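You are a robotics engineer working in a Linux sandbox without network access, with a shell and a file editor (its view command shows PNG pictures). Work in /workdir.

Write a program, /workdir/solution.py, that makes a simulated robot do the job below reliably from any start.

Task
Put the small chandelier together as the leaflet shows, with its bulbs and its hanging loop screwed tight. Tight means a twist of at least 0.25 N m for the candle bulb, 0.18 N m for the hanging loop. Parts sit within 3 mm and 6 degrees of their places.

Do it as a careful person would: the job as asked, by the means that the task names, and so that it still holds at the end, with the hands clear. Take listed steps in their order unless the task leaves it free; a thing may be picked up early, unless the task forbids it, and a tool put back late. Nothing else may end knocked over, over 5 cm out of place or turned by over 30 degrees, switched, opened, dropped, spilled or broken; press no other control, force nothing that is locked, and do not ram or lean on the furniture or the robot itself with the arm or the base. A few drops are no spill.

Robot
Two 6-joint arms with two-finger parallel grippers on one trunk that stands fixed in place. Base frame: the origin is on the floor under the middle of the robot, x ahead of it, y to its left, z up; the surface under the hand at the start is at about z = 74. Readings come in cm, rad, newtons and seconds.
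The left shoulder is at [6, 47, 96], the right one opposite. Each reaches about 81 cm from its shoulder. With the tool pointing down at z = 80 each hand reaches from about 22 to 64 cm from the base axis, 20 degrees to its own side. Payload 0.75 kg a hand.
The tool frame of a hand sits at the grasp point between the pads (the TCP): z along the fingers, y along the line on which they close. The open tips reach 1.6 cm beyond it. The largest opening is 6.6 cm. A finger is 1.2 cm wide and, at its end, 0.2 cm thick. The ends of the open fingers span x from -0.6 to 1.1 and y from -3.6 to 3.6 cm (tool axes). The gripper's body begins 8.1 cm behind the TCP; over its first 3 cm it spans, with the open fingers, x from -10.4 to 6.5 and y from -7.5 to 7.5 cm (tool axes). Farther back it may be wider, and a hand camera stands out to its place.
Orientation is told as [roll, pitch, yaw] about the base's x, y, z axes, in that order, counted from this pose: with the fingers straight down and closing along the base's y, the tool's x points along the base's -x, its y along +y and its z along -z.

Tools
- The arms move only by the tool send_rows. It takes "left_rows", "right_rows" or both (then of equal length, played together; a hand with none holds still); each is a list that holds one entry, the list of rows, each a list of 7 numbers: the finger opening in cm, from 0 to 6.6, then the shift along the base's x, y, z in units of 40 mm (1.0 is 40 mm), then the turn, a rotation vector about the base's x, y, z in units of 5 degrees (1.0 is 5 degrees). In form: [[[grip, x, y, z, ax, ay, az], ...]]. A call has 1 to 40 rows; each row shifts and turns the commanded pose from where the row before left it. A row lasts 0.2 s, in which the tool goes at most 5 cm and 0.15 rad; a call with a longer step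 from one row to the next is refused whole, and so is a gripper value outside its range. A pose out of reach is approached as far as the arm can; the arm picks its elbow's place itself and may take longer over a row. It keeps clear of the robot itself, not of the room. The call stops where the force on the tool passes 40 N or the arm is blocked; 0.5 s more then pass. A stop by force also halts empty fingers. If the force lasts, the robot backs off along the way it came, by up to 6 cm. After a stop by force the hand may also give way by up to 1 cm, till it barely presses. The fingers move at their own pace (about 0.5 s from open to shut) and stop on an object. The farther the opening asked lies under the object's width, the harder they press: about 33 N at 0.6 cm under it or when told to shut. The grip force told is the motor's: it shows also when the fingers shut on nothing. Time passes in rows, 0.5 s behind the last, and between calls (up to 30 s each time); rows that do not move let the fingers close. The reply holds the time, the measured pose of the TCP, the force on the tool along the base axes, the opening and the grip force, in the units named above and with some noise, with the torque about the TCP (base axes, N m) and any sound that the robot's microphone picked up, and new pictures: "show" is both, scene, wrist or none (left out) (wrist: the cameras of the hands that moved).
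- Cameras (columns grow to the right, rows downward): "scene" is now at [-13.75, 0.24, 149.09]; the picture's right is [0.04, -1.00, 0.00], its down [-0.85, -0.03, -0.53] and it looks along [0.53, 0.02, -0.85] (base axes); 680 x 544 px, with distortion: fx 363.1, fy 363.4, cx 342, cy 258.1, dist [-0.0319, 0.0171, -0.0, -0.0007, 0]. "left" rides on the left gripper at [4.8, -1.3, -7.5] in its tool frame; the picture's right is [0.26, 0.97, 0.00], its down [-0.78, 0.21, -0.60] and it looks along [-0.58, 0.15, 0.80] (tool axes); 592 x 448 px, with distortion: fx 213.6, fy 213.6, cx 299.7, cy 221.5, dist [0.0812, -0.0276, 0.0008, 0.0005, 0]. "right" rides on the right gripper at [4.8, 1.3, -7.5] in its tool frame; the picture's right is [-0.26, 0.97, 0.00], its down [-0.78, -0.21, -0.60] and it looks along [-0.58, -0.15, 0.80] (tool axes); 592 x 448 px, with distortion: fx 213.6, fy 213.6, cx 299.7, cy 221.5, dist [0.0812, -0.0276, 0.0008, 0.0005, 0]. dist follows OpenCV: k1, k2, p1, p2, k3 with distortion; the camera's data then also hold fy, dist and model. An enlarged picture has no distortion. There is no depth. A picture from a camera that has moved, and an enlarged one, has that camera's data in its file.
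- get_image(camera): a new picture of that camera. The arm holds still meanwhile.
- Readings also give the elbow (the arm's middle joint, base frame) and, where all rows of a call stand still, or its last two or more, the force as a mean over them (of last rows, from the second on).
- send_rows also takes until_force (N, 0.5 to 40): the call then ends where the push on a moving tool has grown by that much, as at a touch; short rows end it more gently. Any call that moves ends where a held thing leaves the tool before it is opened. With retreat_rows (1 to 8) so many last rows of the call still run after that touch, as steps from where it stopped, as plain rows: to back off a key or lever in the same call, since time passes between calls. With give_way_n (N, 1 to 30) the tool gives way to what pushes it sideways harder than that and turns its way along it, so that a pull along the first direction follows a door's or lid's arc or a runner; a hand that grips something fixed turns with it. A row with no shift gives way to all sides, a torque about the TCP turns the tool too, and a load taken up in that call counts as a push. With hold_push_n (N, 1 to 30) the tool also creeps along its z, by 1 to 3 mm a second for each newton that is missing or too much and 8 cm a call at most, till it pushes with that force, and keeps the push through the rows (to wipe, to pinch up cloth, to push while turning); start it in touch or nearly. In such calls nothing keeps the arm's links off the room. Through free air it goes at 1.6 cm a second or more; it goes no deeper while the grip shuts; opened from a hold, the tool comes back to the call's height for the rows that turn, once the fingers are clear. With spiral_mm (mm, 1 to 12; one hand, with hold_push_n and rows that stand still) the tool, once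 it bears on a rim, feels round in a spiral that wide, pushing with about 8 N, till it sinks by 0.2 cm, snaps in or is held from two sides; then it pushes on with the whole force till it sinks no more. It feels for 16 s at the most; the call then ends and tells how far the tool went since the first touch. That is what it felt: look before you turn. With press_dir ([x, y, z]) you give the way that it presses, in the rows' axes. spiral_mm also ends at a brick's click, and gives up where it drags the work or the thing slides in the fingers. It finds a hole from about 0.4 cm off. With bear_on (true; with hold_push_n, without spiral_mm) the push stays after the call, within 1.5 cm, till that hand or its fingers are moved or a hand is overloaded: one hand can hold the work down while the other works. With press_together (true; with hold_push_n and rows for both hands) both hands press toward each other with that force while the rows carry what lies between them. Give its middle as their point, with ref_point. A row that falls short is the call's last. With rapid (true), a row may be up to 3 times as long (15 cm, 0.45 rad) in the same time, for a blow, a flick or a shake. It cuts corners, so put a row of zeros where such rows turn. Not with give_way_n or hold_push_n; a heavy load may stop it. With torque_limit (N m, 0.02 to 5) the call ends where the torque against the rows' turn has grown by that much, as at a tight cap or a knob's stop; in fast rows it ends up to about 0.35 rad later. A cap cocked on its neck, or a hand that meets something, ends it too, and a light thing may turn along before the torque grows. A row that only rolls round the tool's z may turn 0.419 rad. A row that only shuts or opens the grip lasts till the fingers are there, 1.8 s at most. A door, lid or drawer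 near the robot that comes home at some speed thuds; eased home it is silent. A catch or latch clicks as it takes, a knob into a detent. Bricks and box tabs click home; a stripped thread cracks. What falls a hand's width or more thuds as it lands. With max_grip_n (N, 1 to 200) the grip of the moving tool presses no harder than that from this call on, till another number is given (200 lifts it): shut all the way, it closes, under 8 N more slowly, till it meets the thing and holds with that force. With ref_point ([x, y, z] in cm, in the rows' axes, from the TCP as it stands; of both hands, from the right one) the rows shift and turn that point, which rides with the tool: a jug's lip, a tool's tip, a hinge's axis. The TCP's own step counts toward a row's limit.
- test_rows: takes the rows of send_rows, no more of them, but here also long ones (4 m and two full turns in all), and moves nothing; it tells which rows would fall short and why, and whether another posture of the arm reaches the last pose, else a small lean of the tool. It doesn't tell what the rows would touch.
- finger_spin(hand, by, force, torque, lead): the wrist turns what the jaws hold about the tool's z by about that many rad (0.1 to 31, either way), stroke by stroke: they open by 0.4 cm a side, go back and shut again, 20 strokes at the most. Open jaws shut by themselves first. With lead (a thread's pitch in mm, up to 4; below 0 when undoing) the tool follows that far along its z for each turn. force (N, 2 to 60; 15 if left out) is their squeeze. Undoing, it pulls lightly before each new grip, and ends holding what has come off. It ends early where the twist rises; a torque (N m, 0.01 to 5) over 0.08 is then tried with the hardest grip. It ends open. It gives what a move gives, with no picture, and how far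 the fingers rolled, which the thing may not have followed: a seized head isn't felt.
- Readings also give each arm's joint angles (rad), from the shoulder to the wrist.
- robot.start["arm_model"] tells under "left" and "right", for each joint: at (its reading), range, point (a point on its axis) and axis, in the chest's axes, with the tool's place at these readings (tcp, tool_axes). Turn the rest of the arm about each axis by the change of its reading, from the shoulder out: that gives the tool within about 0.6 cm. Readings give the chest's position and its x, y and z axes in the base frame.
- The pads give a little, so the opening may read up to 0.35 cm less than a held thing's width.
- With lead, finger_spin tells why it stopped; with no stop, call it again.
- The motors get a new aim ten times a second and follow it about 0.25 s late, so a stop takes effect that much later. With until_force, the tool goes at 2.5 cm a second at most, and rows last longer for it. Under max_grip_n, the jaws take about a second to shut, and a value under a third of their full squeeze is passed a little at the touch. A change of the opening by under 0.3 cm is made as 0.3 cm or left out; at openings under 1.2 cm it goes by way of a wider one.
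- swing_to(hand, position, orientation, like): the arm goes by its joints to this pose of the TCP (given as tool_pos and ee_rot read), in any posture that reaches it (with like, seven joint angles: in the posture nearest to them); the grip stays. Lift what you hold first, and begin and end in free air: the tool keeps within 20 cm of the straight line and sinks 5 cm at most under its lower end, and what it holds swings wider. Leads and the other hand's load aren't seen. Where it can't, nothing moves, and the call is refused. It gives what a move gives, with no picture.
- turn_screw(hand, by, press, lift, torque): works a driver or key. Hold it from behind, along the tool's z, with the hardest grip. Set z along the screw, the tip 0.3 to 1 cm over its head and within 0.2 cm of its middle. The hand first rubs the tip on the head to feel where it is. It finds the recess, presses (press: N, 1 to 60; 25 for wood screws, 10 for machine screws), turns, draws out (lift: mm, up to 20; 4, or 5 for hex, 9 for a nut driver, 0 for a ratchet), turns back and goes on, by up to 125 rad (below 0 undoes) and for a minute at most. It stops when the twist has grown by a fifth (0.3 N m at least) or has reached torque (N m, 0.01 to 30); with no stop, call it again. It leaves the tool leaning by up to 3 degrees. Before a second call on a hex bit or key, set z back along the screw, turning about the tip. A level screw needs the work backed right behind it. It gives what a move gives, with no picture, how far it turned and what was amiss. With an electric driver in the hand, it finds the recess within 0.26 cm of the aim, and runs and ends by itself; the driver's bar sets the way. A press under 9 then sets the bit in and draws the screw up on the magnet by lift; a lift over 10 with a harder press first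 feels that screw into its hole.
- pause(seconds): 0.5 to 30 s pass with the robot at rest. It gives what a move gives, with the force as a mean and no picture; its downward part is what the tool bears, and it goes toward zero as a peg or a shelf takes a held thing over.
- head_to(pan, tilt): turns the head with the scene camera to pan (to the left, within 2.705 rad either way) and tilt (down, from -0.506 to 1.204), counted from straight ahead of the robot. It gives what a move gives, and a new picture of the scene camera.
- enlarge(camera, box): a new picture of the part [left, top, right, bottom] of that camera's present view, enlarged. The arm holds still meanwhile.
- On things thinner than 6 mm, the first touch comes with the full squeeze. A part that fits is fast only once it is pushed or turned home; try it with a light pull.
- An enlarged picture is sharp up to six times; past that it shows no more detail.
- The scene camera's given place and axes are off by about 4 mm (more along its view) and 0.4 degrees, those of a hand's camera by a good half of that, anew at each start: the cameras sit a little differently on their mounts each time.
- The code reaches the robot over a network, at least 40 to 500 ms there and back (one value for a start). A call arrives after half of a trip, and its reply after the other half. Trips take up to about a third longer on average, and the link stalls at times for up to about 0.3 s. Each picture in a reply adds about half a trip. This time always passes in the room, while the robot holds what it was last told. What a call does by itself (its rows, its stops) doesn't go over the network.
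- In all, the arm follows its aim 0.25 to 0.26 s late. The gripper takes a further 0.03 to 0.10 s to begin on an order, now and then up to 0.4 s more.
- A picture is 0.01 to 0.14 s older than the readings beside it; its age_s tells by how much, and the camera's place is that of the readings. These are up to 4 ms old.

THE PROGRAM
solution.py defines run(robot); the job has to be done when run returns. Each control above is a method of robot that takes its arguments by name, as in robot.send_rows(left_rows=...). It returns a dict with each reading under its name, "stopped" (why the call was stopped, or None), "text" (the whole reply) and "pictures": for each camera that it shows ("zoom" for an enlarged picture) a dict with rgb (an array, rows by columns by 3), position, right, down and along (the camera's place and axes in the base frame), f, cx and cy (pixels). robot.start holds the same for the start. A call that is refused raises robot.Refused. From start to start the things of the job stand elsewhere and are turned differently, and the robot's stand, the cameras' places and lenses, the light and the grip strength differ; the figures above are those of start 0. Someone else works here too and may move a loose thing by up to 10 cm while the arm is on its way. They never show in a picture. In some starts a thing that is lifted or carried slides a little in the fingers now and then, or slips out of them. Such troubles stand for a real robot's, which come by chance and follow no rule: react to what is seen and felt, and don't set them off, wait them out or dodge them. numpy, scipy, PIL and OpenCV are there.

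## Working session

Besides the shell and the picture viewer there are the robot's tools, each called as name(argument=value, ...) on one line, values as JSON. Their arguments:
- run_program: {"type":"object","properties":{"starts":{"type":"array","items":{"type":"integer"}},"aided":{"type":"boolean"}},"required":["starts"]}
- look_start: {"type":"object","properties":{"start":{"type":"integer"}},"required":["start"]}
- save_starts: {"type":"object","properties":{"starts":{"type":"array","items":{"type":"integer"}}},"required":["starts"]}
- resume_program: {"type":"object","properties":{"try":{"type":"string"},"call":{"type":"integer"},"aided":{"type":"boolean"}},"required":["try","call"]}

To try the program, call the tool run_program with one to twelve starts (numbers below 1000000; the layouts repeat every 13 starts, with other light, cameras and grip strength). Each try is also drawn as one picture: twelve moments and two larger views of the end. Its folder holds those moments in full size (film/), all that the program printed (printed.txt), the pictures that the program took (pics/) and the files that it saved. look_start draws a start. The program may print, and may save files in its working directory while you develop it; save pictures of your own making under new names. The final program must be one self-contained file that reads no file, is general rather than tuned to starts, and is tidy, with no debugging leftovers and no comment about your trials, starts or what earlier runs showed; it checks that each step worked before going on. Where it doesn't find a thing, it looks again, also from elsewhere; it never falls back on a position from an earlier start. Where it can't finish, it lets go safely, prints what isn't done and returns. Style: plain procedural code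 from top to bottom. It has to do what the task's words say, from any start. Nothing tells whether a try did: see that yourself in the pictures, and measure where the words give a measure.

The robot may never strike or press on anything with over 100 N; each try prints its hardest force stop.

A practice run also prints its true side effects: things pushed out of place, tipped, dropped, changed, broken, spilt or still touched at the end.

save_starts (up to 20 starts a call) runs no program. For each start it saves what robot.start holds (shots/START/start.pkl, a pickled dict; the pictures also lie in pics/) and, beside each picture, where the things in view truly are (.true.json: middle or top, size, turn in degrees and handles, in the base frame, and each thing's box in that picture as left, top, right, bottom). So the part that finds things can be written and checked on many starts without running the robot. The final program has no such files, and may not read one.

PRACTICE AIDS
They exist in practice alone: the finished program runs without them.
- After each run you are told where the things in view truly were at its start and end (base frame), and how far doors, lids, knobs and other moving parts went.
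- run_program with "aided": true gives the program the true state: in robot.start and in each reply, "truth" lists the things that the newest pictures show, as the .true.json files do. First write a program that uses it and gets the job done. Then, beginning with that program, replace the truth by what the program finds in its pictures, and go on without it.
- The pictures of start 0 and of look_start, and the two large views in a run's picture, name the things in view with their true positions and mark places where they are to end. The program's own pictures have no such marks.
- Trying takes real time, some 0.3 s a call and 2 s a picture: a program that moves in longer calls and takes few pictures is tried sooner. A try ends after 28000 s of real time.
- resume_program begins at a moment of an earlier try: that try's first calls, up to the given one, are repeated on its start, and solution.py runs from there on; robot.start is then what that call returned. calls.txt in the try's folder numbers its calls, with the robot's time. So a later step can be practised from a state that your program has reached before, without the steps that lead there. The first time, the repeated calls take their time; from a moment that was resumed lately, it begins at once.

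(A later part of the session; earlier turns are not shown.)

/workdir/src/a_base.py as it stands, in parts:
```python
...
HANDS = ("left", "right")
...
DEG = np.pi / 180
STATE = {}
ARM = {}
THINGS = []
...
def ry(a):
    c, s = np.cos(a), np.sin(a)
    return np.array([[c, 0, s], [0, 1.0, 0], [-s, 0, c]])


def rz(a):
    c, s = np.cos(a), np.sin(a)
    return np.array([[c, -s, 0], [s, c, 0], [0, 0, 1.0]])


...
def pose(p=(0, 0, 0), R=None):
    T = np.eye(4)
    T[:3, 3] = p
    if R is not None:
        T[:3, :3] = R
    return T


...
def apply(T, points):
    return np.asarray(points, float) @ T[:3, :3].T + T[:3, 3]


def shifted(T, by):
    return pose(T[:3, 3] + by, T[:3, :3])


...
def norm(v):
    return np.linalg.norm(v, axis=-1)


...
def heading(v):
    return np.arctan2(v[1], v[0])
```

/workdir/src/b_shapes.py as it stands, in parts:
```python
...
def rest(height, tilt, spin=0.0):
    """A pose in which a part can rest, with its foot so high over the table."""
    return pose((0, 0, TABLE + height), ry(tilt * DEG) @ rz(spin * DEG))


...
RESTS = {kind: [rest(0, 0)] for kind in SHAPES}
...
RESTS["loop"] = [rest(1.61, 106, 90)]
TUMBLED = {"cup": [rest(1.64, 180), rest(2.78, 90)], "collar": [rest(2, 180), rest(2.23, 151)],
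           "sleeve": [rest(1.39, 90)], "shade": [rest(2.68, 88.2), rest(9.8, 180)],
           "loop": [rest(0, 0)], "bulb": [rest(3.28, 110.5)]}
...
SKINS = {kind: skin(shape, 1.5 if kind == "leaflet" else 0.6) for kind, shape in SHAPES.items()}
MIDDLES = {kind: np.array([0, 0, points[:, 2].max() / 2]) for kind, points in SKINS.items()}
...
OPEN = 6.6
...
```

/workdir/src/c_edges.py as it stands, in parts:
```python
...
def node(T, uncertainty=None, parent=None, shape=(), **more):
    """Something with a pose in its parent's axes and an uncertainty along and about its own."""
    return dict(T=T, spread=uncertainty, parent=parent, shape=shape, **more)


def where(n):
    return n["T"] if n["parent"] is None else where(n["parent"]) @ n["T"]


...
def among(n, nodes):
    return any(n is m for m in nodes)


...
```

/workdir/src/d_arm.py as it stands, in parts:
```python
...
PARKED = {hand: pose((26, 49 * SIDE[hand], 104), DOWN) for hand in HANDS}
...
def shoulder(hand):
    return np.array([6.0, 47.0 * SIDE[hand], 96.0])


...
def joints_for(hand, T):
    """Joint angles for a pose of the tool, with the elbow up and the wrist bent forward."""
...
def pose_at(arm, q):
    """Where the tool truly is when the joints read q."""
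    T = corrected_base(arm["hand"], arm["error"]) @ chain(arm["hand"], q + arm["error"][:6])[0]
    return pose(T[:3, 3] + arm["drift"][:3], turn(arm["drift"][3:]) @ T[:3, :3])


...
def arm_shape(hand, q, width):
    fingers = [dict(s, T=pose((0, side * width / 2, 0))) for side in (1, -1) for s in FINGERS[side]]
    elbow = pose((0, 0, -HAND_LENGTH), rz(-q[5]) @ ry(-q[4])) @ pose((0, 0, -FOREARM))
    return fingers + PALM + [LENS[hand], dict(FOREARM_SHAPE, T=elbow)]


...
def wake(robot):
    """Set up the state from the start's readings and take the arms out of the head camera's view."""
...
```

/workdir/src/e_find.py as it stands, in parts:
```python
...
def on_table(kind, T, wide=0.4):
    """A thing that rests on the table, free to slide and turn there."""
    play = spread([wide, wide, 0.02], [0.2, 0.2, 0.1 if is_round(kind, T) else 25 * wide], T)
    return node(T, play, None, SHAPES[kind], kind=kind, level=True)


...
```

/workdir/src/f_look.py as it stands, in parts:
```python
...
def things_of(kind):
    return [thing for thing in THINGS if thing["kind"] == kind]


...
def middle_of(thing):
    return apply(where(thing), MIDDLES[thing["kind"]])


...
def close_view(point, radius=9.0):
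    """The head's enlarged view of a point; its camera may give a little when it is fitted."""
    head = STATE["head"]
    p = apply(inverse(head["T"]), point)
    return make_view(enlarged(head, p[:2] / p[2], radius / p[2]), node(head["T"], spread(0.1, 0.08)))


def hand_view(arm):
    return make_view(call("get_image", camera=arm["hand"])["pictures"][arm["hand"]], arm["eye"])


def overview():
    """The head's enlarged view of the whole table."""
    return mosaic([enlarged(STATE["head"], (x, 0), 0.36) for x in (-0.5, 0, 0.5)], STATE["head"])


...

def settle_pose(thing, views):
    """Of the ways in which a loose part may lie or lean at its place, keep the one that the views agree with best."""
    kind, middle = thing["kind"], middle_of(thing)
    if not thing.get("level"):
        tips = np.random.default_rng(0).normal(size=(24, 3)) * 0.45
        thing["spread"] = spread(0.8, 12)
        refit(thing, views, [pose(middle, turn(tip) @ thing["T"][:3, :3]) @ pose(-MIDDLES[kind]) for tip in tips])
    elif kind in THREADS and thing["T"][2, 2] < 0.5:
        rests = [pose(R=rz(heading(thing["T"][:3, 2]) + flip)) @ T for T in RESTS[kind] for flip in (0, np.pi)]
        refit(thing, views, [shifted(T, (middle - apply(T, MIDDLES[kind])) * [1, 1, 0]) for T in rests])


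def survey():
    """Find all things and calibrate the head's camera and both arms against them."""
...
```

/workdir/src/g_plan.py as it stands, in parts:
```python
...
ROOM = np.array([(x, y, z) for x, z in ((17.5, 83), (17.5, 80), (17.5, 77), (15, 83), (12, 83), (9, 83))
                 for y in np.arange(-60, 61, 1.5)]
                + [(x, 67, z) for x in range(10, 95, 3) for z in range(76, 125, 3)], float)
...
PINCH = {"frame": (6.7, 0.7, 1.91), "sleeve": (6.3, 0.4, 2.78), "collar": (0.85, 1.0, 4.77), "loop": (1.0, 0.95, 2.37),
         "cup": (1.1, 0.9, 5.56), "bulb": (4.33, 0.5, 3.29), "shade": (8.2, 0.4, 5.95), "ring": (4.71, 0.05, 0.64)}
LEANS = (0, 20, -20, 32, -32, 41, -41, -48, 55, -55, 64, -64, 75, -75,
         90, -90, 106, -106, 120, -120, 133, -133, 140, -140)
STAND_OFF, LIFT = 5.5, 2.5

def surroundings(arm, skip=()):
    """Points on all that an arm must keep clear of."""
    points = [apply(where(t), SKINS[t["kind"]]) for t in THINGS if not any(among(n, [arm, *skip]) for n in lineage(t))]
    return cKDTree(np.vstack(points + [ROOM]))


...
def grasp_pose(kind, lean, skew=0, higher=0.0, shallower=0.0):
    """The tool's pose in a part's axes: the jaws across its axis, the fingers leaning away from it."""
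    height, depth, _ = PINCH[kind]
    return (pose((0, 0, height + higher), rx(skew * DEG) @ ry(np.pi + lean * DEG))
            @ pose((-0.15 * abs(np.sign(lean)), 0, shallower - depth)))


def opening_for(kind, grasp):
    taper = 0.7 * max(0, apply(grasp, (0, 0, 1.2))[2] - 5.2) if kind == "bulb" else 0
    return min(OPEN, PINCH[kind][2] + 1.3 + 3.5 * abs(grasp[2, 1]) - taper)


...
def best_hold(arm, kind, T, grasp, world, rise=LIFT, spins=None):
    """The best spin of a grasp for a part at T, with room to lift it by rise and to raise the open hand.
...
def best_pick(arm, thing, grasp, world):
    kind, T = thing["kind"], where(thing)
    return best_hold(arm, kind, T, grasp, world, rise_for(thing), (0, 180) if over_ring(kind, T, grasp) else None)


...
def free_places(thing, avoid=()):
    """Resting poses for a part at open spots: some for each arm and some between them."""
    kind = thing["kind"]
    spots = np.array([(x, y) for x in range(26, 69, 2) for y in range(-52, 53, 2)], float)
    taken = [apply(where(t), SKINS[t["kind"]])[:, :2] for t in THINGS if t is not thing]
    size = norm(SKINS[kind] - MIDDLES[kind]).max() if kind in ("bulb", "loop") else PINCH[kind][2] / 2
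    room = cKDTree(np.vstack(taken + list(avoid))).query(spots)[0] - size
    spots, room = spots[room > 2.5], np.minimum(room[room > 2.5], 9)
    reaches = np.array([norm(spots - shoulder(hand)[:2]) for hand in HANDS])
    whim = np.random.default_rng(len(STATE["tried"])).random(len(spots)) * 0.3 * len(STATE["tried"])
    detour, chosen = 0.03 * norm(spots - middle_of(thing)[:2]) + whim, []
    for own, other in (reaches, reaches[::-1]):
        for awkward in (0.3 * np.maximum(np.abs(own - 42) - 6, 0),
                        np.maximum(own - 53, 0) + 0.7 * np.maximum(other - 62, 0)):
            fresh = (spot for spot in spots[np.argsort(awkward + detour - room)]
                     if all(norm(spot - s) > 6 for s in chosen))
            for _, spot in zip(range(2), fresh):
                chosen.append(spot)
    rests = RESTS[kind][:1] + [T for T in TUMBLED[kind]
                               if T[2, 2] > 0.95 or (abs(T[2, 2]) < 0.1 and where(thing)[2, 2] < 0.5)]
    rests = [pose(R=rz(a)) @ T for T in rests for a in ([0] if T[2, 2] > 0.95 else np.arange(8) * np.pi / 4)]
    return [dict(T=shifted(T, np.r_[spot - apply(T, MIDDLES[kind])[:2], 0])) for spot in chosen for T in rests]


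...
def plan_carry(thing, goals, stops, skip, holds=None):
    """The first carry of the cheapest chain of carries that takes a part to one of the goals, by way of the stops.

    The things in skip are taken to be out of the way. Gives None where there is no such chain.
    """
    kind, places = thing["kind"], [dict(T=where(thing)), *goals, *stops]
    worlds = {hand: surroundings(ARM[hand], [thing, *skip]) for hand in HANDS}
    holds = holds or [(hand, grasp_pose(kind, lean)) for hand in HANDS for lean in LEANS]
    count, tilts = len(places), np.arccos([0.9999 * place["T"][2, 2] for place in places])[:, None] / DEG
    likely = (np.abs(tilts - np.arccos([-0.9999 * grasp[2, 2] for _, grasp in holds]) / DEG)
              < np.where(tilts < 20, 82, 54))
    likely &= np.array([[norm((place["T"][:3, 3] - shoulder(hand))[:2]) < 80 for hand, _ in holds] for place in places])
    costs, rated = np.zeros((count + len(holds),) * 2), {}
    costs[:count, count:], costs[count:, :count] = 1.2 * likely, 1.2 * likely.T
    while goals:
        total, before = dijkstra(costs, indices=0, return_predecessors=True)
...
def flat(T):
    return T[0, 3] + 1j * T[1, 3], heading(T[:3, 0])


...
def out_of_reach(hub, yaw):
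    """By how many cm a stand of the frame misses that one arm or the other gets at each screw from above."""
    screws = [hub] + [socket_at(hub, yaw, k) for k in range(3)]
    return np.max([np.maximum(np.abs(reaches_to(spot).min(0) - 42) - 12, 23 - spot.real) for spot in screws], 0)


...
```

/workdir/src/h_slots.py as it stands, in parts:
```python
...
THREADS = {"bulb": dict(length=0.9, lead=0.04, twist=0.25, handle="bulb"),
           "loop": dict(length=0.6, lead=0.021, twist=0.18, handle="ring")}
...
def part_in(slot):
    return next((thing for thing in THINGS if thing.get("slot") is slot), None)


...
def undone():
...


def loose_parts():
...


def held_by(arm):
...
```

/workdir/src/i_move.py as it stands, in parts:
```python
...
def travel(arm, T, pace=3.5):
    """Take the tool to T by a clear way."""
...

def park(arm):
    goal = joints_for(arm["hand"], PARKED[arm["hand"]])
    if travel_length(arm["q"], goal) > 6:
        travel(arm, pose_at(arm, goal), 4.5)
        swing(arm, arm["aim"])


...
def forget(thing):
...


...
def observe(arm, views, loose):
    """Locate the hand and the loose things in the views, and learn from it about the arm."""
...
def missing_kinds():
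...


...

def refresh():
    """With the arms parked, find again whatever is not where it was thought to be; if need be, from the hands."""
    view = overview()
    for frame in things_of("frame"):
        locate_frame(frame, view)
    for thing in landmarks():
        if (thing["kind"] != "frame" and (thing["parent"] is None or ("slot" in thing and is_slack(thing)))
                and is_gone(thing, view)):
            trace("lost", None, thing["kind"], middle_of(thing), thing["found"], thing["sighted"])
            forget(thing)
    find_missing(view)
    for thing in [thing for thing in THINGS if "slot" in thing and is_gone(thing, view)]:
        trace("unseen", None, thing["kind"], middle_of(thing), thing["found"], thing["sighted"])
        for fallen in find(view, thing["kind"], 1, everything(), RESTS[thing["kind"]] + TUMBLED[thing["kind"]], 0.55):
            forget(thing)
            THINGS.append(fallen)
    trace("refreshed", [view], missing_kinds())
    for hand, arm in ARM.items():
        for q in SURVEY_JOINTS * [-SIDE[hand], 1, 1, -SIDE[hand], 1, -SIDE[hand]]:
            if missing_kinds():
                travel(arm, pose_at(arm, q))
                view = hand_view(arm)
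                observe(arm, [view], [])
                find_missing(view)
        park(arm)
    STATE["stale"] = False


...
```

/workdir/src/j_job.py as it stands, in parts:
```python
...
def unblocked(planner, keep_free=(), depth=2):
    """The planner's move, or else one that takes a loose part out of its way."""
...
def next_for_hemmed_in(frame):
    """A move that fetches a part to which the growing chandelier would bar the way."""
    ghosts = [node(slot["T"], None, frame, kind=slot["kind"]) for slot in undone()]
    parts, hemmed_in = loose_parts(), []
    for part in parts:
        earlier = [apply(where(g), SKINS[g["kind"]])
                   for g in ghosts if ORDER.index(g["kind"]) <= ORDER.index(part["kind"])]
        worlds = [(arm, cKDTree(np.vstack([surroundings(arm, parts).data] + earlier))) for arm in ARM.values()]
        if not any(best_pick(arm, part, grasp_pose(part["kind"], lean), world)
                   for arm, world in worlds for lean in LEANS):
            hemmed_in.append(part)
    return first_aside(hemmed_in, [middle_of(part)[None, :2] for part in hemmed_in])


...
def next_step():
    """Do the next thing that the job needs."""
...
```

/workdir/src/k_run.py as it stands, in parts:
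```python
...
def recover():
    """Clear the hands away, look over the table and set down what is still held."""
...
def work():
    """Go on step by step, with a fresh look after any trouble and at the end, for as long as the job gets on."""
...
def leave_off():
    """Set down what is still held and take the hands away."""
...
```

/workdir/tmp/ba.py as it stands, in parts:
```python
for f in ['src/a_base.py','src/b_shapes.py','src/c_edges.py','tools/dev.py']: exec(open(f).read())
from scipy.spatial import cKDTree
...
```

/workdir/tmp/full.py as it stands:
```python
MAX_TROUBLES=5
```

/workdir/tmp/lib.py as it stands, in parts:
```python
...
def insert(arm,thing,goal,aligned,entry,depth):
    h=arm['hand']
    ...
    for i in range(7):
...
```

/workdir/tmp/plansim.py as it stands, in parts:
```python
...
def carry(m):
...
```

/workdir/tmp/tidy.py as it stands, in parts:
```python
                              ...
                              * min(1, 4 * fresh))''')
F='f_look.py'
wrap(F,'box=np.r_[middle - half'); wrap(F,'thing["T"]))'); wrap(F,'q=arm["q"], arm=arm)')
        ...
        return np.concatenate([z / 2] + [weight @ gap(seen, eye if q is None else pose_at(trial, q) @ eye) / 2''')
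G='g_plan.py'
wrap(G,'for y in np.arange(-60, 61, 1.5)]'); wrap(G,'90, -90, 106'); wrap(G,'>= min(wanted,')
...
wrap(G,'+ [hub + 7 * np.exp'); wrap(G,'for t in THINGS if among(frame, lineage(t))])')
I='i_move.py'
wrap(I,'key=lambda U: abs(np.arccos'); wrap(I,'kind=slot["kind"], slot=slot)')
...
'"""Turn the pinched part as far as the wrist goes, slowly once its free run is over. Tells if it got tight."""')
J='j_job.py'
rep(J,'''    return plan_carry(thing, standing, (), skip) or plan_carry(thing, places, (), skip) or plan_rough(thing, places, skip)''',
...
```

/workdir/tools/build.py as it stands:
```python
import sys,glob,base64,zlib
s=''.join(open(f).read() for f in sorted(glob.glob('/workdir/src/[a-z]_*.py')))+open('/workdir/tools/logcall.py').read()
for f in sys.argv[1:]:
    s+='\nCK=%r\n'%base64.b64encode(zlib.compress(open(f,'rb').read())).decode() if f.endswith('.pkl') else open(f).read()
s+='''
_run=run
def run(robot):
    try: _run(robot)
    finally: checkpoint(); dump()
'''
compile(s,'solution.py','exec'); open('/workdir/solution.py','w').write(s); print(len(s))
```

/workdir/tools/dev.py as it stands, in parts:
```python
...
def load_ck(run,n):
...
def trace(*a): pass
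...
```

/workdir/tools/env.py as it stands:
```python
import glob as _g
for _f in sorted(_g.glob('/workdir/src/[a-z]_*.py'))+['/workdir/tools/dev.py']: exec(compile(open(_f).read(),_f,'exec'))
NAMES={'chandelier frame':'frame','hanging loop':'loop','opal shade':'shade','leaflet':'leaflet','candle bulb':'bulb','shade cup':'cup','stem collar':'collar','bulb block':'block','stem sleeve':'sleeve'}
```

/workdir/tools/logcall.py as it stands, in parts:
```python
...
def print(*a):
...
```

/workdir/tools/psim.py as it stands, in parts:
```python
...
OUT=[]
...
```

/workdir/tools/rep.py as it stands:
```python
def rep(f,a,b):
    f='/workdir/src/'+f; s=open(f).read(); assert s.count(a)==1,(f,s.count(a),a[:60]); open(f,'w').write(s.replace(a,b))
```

```bash
cd /workdir && cat > tmp/e1.py <<'EOF'
import sys; sys.path.insert(0,'/workdir/tools')
from rep import rep
rep('b_shapes.py','"collar": [rest(2, 180), rest(2.23, 151)],','"collar": [rest(2, 180), rest(2.23, 151), rest(2.38, 90)],')
G='g_plan.py'
rep(G,'STAND_OFF, LIFT =','UPTURNED_LEANS = (150, -150, 165, -165, 180)\nSTAND_OFF, LIFT =')
rep(G,'''    height, depth, _ = PINCH[kind]
''','''    height, depth, _ = PINCH[kind]
    if kind in ("cup", "collar") and abs(lean) > 125:
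        height = 0.55
''')
rep(G,'''def opening_for(kind, grasp):''','''def grasps_for(thing):
    leans = LEANS + (UPTURNED_LEANS if where(thing)[2, 2] < -0.6 else ())
    return [grasp_pose(thing["kind"], lean) for lean in leans]


def opening_for(kind, grasp):''')
rep(G,'holds or [(hand, grasp_pose(kind, lean)) for hand in HANDS for lean in LEANS]','holds or [(hand, grasp) for hand in HANDS for grasp in grasps_for(thing)]')
rep(G,'''    rests = RESTS[kind][:1] + [T for T in TUMBLED[kind]
                               if T[2, 2] > 0.95 or (abs(T[2, 2]) < 0.1 and where(thing)[2, 2] < 0.5)]
    rests = [pose(R=rz(a)) @ T for T in rests for a in ([0] if T[2, 2] > 0.95 else np.arange(8) * np.pi / 4)]''',
'''    rests = RESTS[kind][:1] + [T for T in TUMBLED[kind] if not 0.1 < abs(T[2, 2]) < 0.95
                               and T[2, 2] > where(thing)[2, 2] - 0.5]
    rests = [pose(R=rz(a)) @ T for T in rests for a in ([0] if abs(T[2, 2]) > 0.95 else np.arange(8) * np.pi / 4)]''')
rep('j_job.py','''        if not any(best_pick(arm, part, grasp_pose(part["kind"], lean), world)
                   for arm, world in worlds for lean in LEANS):''','''        if not any(best_pick(arm, part, grasp, world) for arm, world in worlds for grasp in grasps_for(part)):''')
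F='f_look.py'
rep(F,'def settle_pose(thing, views):','def settle_pose(thing, views, fallen=False):')
rep(F,'''    elif kind in THREADS and thing["T"][2, 2] < 0.5:
        rests = [pose(R=rz(heading(thing["T"][:3, 2]) + flip)) @ T for T in RESTS[kind] for flip in (0, np.pi)]''',
'''    elif fallen or (kind in THREADS and thing["T"][2, 2] < 0.5):
        rests = RESTS[kind] + (TUMBLED[kind] if fallen else [])
        rests = [pose(R=rz(heading(thing["T"][:3, 2]) + flip)) @ T for T in rests for flip in (0, np.pi)]''')
I='i_move.py'
rep(I,'''def refresh():
    """With the arms parked, find again whatever is not where it was thought to be; if need be, from the hands."""
    view = overview()
''','''def look_closely(thing):
    """Tell which way up a part lies, from a hand's camera close to it and the head's together."""
    T = pose(middle_of(thing))
    stances = [pose(R=ry(np.pi + lean * DEG)) @ pose((0, 0, -9)) for lean in (0, 25, -25, -45, -60)]
    holds = [(best_hold(arm, thing["kind"], T, stance, surroundings(arm), 0), arm)
             for arm in ARM.values() if not held_by(arm) for stance in stances]
    if any(hold for hold, _ in holds):
        _, stance, arm = max([(*hold, arm) for hold, arm in holds if hold], key=lambda entry: entry[0])
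        arm["grip"] = opening_for(thing["kind"], stance)
        travel(arm, T @ stance)
        view = hand_view(arm)
        observe(arm, [view], [thing])
        stand = node(arm["T"], shape=arm["shape"])
        view.update(eye=node(where(arm["eye"])), own=[stand])
        park(arm)
        settle_pose(thing, [view, close_view(T[:3, 3])], fallen=True)
        trace("closely", None, thing["kind"], middle_of(thing), thing["T"][2, 2])


def refresh():
    """With the arms parked, find again whatever is not where it was thought to be; if need be, from the hands."""
    view, known = overview(), list(THINGS)
''')
rep(I,'''        park(arm)
    STATE["stale"] = False''','''        park(arm)
    for thing in loose_parts():
        if not among(thing, known):
            look_closely(thing)
    STATE["stale"] = False''')
EOF
python tmp/e1.py; export OMP_NUM_THREADS=1; python tmp/tumble.py cup sleeve shade & python tmp/tumble.py collar loop bulb; wait
```

```text
cup tilt 180 6s cuL-140>42,40 cuL55
collar tilt 180 7s coL133>42,41 coL55
cup tilt 90 1s cuL-55
sleeve tilt 90 1s slL-55
shade tilt 88 1s shL-64
collar tilt 151 6s coL-120>42,41 coL55
collar tilt 90 0s coL-55
loop tilt 0 1s loL0
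bulb tilt 110 1s buL-75
shade tilt 180 8s shL133>42,44 shL64
```

```bash
cd /workdir && cat > tools/dropsim.py <<'EOF'
exec(open('tools/psim.py').read())
CKS=sorted(glob.glob('/workdir/runs/030_*/ck*.pkl'))
def case(seed):
    rng=np.random.default_rng(seed)
    while True:
        p=CKS[rng.integers(len(CKS))]; load_ck(p.split('/')[-2],int(p[-8:-4])); STATE.update(troubles=0,tried=[])
        due=undone(); fr=things_of('frame')[0]
        if not due or any(part_in(s) for s in due) or any(held_by(a) for a in ARM.values()) or missing_kinds() or out_of_reach(*flat(fr['T']))>1.2: continue
        break
    for h,a in ARM.items(): a['q']=joints_for(h,PARKED[h]); a['T']=pose_at(a,a['q']); a['shape']=arm_shape(h,a['q'],OPEN); a['drift']=np.zeros(6)
    kind=due[0]['kind']; parts=[t for t in loose_parts() if t['kind']==kind]; t=parts[rng.integers(len(parts))]
    goal=(fr['T']@due[0]['T'])[:3,3]; src=middle_of(t)
    tree=cKDTree(np.vstack([apply(where(o),SKINS[o['kind']]) for o in THINGS if o is not t]+[ROOM]))
    rests=RESTS[kind]+[T for T in TUMBLED[kind] if not(kind=='collar' and -.9<T[2,2]<-.5)]
    while True:
        spot=goal+(src-goal)*rng.random()**1.3+rng.normal(size=3)*5
        T=pose(R=rz(rng.random()*6.28))@rests[rng.integers(len(rests))]; T=shifted(T,(spot-apply(T,MIDDLES[kind]))*[1,1,0])
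        if 21<spot[0]<76 and abs(spot[1])<58 and tree.query(apply(T,SKINS[kind]))[0].min()>.35 and norm((spot-fr['T'][:3,3])[:2])>5: break
    t.update(on_table(kind,T)); OUT.clear(); return t,fr
def play(seed):
    t,fr=case(seed); t0=time.time(); head='%d %s tilt%.0f at(%.0f,%.0f) hub%.0f due%d'%(seed,t['kind'],np.arccos(t['T'][2,2]*.9999)/DEG,*middle_of(t)[:2],norm((middle_of(t)-fr['T'][:3,3])[:2]),len(undone()))
    while len(OUT)<14 and not t.get('slot') and STATE['troubles']<7:
        try: next_step()
        except Trouble as e: OUT.append('T'); STATE['troubles']+=3
    print('ok  ' if t.get('slot') else 'FAIL',head,'%.0fs'%(time.time()-t0),' '.join(OUT),flush=True)
if __name__=='__main__':
    for s in eval(sys.argv[1]): play(s)
EOF
export OMP_NUM_THREADS=1; timeout 560 python tools/dropsim.py 'range(0,400,2)' > tmp/ds0.txt 2>&1 & timeout 560 python tools/dropsim.py 'range(1,400,2)' > tmp/ds1.txt 2>&1; wait; cat tmp/ds0.txt tmp/ds1.txt | cut -c1-170
```

```text
ok   0 collar tilt179 at(46,12) hub13 due11 6s coL-140>38,4 coL55
ok   2 collar tilt90 at(34,19) hub10 due11 0s coL75
ok   4 bulb tilt74 at(39,-26) hub28 due4 0s buR-32
ok   6 loop tilt1 at(25,9) hub15 due10 1s loL0[c0.3,1.1]
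ok   8 bulb tilt90 at(43,-47) hub50 due5 1s buR55 buR-48
ok   10 collar tilt179 at(37,-19) hub14 due11 6s coR-140>37,-21 coR55
ok   12 cup tilt90 at(69,28) hub43 due9 5s cuL20[e0.54] cuL0 shL20>26,16 shL0>42,52 cuL-64
ok   14 shade tilt88 at(22,29) hub29 due1 21s shL-87>33,28[c0.1,5.4] shL-55
ok   16 cup tilt179 at(47,33) hub18 due7 4s cuL-140>38,40 cuL-64
ok   18 bulb tilt90 at(42,0) hub21 due5 1s buL64
ok   20 bulb tilt74 at(53,5) hub22 due5 0s buL75
ok   22 sleeve tilt1 at(33,-12) hub8 due12 2s slR0
ok   24 cup tilt90 at(46,30) hub11 due9 4s cuL0 cuL20 cuL-48
ok   26 loop tilt106 at(43,24) hub7 due10 87s loL118>42,4[c0.3,1.8][SKEW-0.2] loL64>40,38 loL0
ok   28 collar tilt179 at(63,-26) hub53 due11 6s coR-140>44,5 coL55
ok   30 bulb tilt74 at(25,-18) hub22 due4 1s buR-32
ok   32 cup tilt1 at(45,33) hub14 due7 1s cuL0
ok   34 bulb tilt74 at(57,-34) hub43 due5 2s buR41 buR-32
ok   36 cup tilt179 at(28,30) hub18 due9 9s cuL0 cuL20 cuL-140>47,51 cuL-75
ok   38 shade tilt88 at(50,18) hub21 due2 1s shL0 shL75
ok   40 bulb tilt110 at(36,4) hub16 due4 13s buR-120>36,-20 buR41
ok   42 sleeve tilt90 at(53,-20) hub22 due12 2s slR75
ok   44 cup tilt1 at(62,34) hub23 due9 6s cuL0 cuL20 cuL0
FAIL 46 bulb tilt110 at(42,1) hub7 due6 333s buR64>33,-8 buL64 buR-32 T T T
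ok   48 cup tilt179 at(34,40) hub20 due7 5s cuL-140>28,2 cuL-64
ok   50 loop tilt1 at(42,-49) hub44 due10 1s loR0
ok   52 cup tilt179 at(50,20) hub24 due8 7s cuL0 cuL140>40,26 cuL55
ok   54 cup tilt1 at(51,21) hub21 due7 1s cuL-20
ok   56 sleeve tilt1 at(49,7) hub14 due12 1s slL20
ok   58 sleeve tilt1 at(50,11) hub17 due12 1s slL20
ok   60 bulb tilt110 at(52,19) hub9 due6 8s buR-41 buL64 buL106>42,47[c0.3,3.0] buL-32
ok   62 loop tilt1 at(28,3) hub17 due10 3s loR-20>36,-4 loL0
ok   64 sleeve tilt1 at(65,16) hub29 due12 1s slL32
ok   66 loop tilt106 at(49,-6) hub16 due10 4s loR-90>31,-15 loL64>30,22 loL0
ok   68 shade tilt1 at(47,33) hub20 due3 1s shL0
ok   70 shade tilt88 at(41,29) hub28 due2 1s shL0 shL75
ok   1 collar tilt1 at(30,-11) hub31 due11 1s coL20
ok   3 shade tilt88 at(24,22) hub22 due1 6s shL106>41,33 shL-41
ok   5 collar tilt179 at(36,-41) hub45 due11 6s coR-140>38,-34 coR55
ok   7 loop tilt1 at(26,9) hub12 due10 3s loL32>30,22 loL0
ok   9 shade tilt179 at(33,33) hub17 due1 6s shL-140>44,50 shL55
ok   11 bulb tilt90 at(53,9) hub16 due6 20s buR-75>25,-4 buL41 buR55 buL-106>30,0 buL64
ok   13 bulb tilt74 at(50,-2) hub25 due5 9s buL41 buR106>33,-7 buR41
ok   15 sleeve tilt90 at(28,-16) hub19 due12 15s buL24>54,44[SKEW0.7] slR-75
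ok   17 shade tilt88 at(45,13) hub15 due1 1s shL41
ok   19 shade tilt179 at(52,31) hub14 due2 7s shL41 shL133>46,36 shL55
ok   21 cup tilt90 at(40,22) hub16 due7 4s cuL90>52,35 cuL41
ok   23 loop tilt1 at(37,11) hub8 due10 4s loL41>40,52 loL0
ok   25 shade tilt88 at(70,37) hub32 due3 6s shL0 shL20 shL120>57,55 shL-41
ok   27 loop tilt1 at(38,-5) hub8 due10 4s loR32>28,-8[w0.24] loL0[e0.56]
ok   29 sleeve tilt1 at(34,-7) hub8 due12 1s slR20
ok   31 bulb tilt74 at(35,5) hub16 due4 0s buL-55[c0.2,2.3]
ok   33 bulb tilt110 at(48,-1) hub24 due6 0s buL75
ok   35 collar tilt179 at(47,10) hub12 due11 6s coL-140>42,47 coL64
ok   37 cup tilt1 at(33,12) hub10 due8 4s cuL0 cuL-20
ok   39 bulb tilt90 at(27,-19) hub22 due4 0s buR55
ok   41 cup tilt90 at(44,7) hub10 due8 6s cuL0 cuL106>41,25 cuL55
ok   43 shade tilt179 at(34,24) hub22 due1 6s shL133>40,29 shL-41
ok   45 shade tilt88 at(37,45) hub25 due2 2s shL41 shL-55
ok   47 sleeve tilt1 at(40,15) hub7 due12 2s slL0
ok   49 loop tilt106 at(31,38) hub35 due10 2s loL-64>38,38 loL0
ok   51 cup tilt1 at(64,27) hub21 due9 4s cuL0 cuL-20
ok   53 sleeve tilt90 at(33,-17) hub21 due12 15s buR-75>44,-44 buR95>36,-54[SKEW0.4] slR-75[w0.27]
ok   55 bulb tilt90 at(65,-31) hub44 due6 12s buL55 buR75 buR-106>44,-40 buR-32
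ok   57 sleeve tilt1 at(46,-5) hub14 due12 2s slR20
ok   59 cup tilt90 at(48,18) hub26 due8 5s cuL20 cuL106>31,19 cuL55
ok   61 shade tilt88 at(60,34) hub22 due1 4s shL-90>55,38 shL-41
ok   63 cup tilt1 at(64,28) hub28 due8 2s cuL20
ok   65 cup tilt179 at(63,25) hub34 due8 7s cuL0 cuL-140>31,23 cuL55
ok   67 cup tilt90 at(42,11) hub17 due9 6s cuR0 cuL20 cuL55
ok   69 cup tilt179 at(56,11) hub21 due7 8s cuL140>32,24 cuL-64
ok   71 cup tilt1 at(28,-16) hub18 due9 2s cuR0
ok   73 shade tilt1 at(56,16) hub28 due3 2s shR0 shL20
ok   75 cup tilt1 at(56,13) hub23 due8 3s cuL0 cuL20
ok   77 cup tilt90 at(31,2) hub9 due8 3s cuL20 cuR55
ok   79 shade tilt179 at(46,13) hub16 due2 7s shL0 shL-140>38,26 shL-41
ok   81 sleeve tilt90 at(28,7) hub14 due12 100s buL-32>28,42 slL-63>26,-20[c0.2,0.4][SKEW0.5] slL64[c0.3,1.7]
ok   83 cup tilt179 at(36,22) hub18 due9 7s cuL-20 cuL0 cuL-140>32,26 cuL55
ok   85 bulb tilt74 at(38,-14) hub16 due6 2s buR-32 buR41
ok   87 cup tilt90 at(54,27) hub32 due8 5s cuL-20 cuL106>39,25 cuL55
ok   89 loop tilt1 at(58,-14) hub40 due10 2s loR-32>44,6[c0.1,0.7] loL0
ok   91 shade tilt179 at(42,44) hub42 due3 8s shL32 shL41 shL133>48,42 shL-41
ok   93 cup tilt90 at(50,22) hub25 due8 2s cuL0 cuL-75
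ok   95 loop tilt1 at(38,2) hub14 due10 1s loL0
ok   97 bulb tilt74 at(58,18) hub16 due6 20s buR-75>39,-4 buL41 buR55 buL106>40,49 buL55
ok   99 cup tilt179 at(53,22) hub27 due7 5s cuL133>41,25 cuL55
ok   101 cup tilt90 at(40,15) hub10 due7 1s cuL-64[c0.2,1.5]
ok   103 bulb tilt74 at(38,23) hub17 due6 3s buR55 buL55 shL0>46,52 buL-32
ok   105 sleeve tilt1 at(31,-13) hub19 due12 1s slR32
ok   107 shade tilt88 at(54,13) hub23 due2 1s shL0 shL64
ok   109 bulb tilt90 at(50,8) hub19 due6 1s buL75
ok   111 bulb tilt74 at(43,5) hub16 due4 20s buL81>26,0[SKEW0.8] buL-32
ok   113 loop tilt106 at(36,-3) hub9 due10 4s loL133>39,33 loL64>36,32 loL0
ok   115 cup tilt179 at(34,-18) hub19 due9 8s cuL-20[e0.52] cuR-140>30,-18 cuR55
ok   117 bulb tilt110 at(47,29) hub9 due6 12s buR-75>39,-4 buL41 buR55 shL0>26,10 buL64
ok   119 cup tilt179 at(43,5) hub9 due8 12s cuL0 cuL-165>42,26 cuL-140>35,25 cuL-64
ok   121 loop tilt106 at(52,14) hub11 due10 6s loL-75>46,54 loL64>46,52 loL0
ok   123 sleeve tilt90 at(43,4) hub6 due12 10s buR95>28,-18[SKEW0.4] slR-75[e0.57]
ok   125 cup tilt179 at(58,19) hub20 due9 6s cuL0 cuL-32 cuL140>45,30 cuL-55
ok   127 sleeve tilt1 at(42,17) hub7 due12 1s slL0
ok   129 cup tilt1 at(31,32) hub17 due9 5s cuL0 cuL20 cuL32
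ok   131 shade tilt88 at(35,35) hub33 due2 1s shL0 shL-48
ok   133 loop tilt1 at(38,25) hub6 due10 3s loL-32>56,46 loL0
ok   135 bulb tilt90 at(38,-8) hub24 due4 0s buR-75
ok   137 loop tilt106 at(38,11) hub10 due10 4s loL120>36,-5 loR64>38,4 loL0
ok   139 loop tilt106 at(36,-1) hub17 due10 5s loR120>48,-33 loR64>36,-4 loL0
ok   141 cup tilt90 at(28,27) hub16 due7 4s cuL-90>42,37 cuL55
ok   143 bulb tilt90 at(29,-22) hub24 due4 0s buR75
ok   145 loop tilt1 at(29,21) hub7 due10 4s loL-32>56,46 loL0
ok   147 shade tilt88 at(38,31) hub29 due1 0s shL55
ok   149 cup tilt1 at(29,16) hub12 due7 1s cuL0
ok   151 bulb tilt110 at(31,-9) hub11 due4 0s buR-75
ok   153 loop tilt1 at(35,-6) hub8 due10 3s loR20>28,-8 loL0[e0.56]
ok   155 loop tilt1 at(34,6) hub17 due10 1s loL0[c0.3,1.1]
ok   157 loop tilt106 at(37,41) hub37 due10 2s loL-64>38,38 loL0
ok   159 bulb tilt74 at(59,-1) hub30 due6 39s buR75>37,-2 buL41 buR-75>36,-10 buL55 buL27>23,-8[SKEW0.3] buL-32
ok   161 shade tilt88 at(44,29) hub30 due1 0s shL-41
ok   163 loop tilt1 at(32,2) hub15 due10 1s loL0
ok   165 bulb tilt110 at(28,-0) hub19 due6 16s buR75>34,-16 buL41 buR64[w0.21]
ok   167 loop tilt106 at(32,4) hub20 due10 3s loL64>40,52 loL0
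ok   169 bulb tilt110 at(56,-21) hub41 due4 0s buR75
ok   171 collar tilt179 at(40,1) hub21 due11 6s coL-140>42,47 coL64
ok   173 bulb tilt74 at(45,-31) hub36 due4 0s buR64
ok   175 bulb tilt110 at(34,1) hub19 due4 0s buR75
ok   177 loop tilt106 at(34,-4) hub7 due10 6s loR120>36,-35 loR64>28,-8 loL0[e0.56]
ok   179 shade tilt88 at(63,38) hub46 due3 2s shL-32[e0.59] shL0 shL75
ok   181 loop tilt1 at(24,-13) hub18 due10 3s loR0>28,-8 loL0[e0.56]
```

```bash
cd /workdir
cat > tmp/flipx.py <<'EOF'

def flip(thing):
    kind=thing['kind']
    for _ in range(5):
        if not among(thing,THINGS): thing=min(things_of(kind),key=lambda t:norm(middle_of(t)-middle_of(thing)))
        if where(thing)[2,2]<-.9: return thing
        spots=[p['T'][:3,3]*[1,1,0] for p in free_places(thing) if p['T'][2,2]>.95]
        edge=[T for T in TUMBLED[kind] if abs(T[2,2])<.1][0]
        stops=[dict(T=shifted(pose(R=rz(a))@edge,s)) for s in spots for a in np.arange(8)*np.pi/4]
        move=unblocked(partial(plan_carry,thing,[dict(T=shifted(TUMBLED[kind][0],s)) for s in spots],stops))
        if move is None: print('no flip plan',kind); return thing
        try: carry(move)
        except Trouble as e: print('flip trouble',e); STATE['stale']=True; recover()
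    return thing
_lc=look_closely
def look_closely(thing):
    a=(middle_of(thing),thing['T'][2,2]); _lc(thing)
    print('LOOK',thing['kind'],a[0].round(1),'%.1f'%a[1],'->',middle_of(thing).round(1),'%.1f'%thing['T'][2,2])
def run(robot):
    wake(robot); survey(); STATE['stale']=False
    STATE['slots']=[s for s in STATE['slots'] if s['kind'] in('sleeve','collar','cup')][:3]
    for t in things_of('collar')+things_of('cup')[:1]+things_of('shade')[:1]: forget(t)
    recover(); print('flipping')
    done=[flip(things_of('collar')[0]),flip(min(things_of('cup'),key=lambda t:norm(middle_of(t)-shoulder('left'))))]
    for t in done: print('flipped',t['kind'],middle_of(t).round(1),'%.1f'%where(t)[2,2]); forget(t)
    recover()
    for t in things_of('cup'):
        if where(t)[2,2]>.9 and any(where(o)[2,2]<.9 for o in things_of('cup')): t['spare']=True
    global next_for_slots,loose_parts
    _n,_l=next_for_slots,loose_parts
    def next_for_slots(frame,slots):
        global loose_parts
        first=[True]
        def loose_parts():
            if first: first.pop(); return [t for t in _l() if not t.get('spare')]
            return _l()
        try: return _n(frame,slots)
        finally: loose_parts=_l
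    work(); leave_off(); print('undone',[s['kind'] for s in undone()])
EOF
python tools/build.py tmp/full.py tmp/flipx.py
```

```text
109249
```

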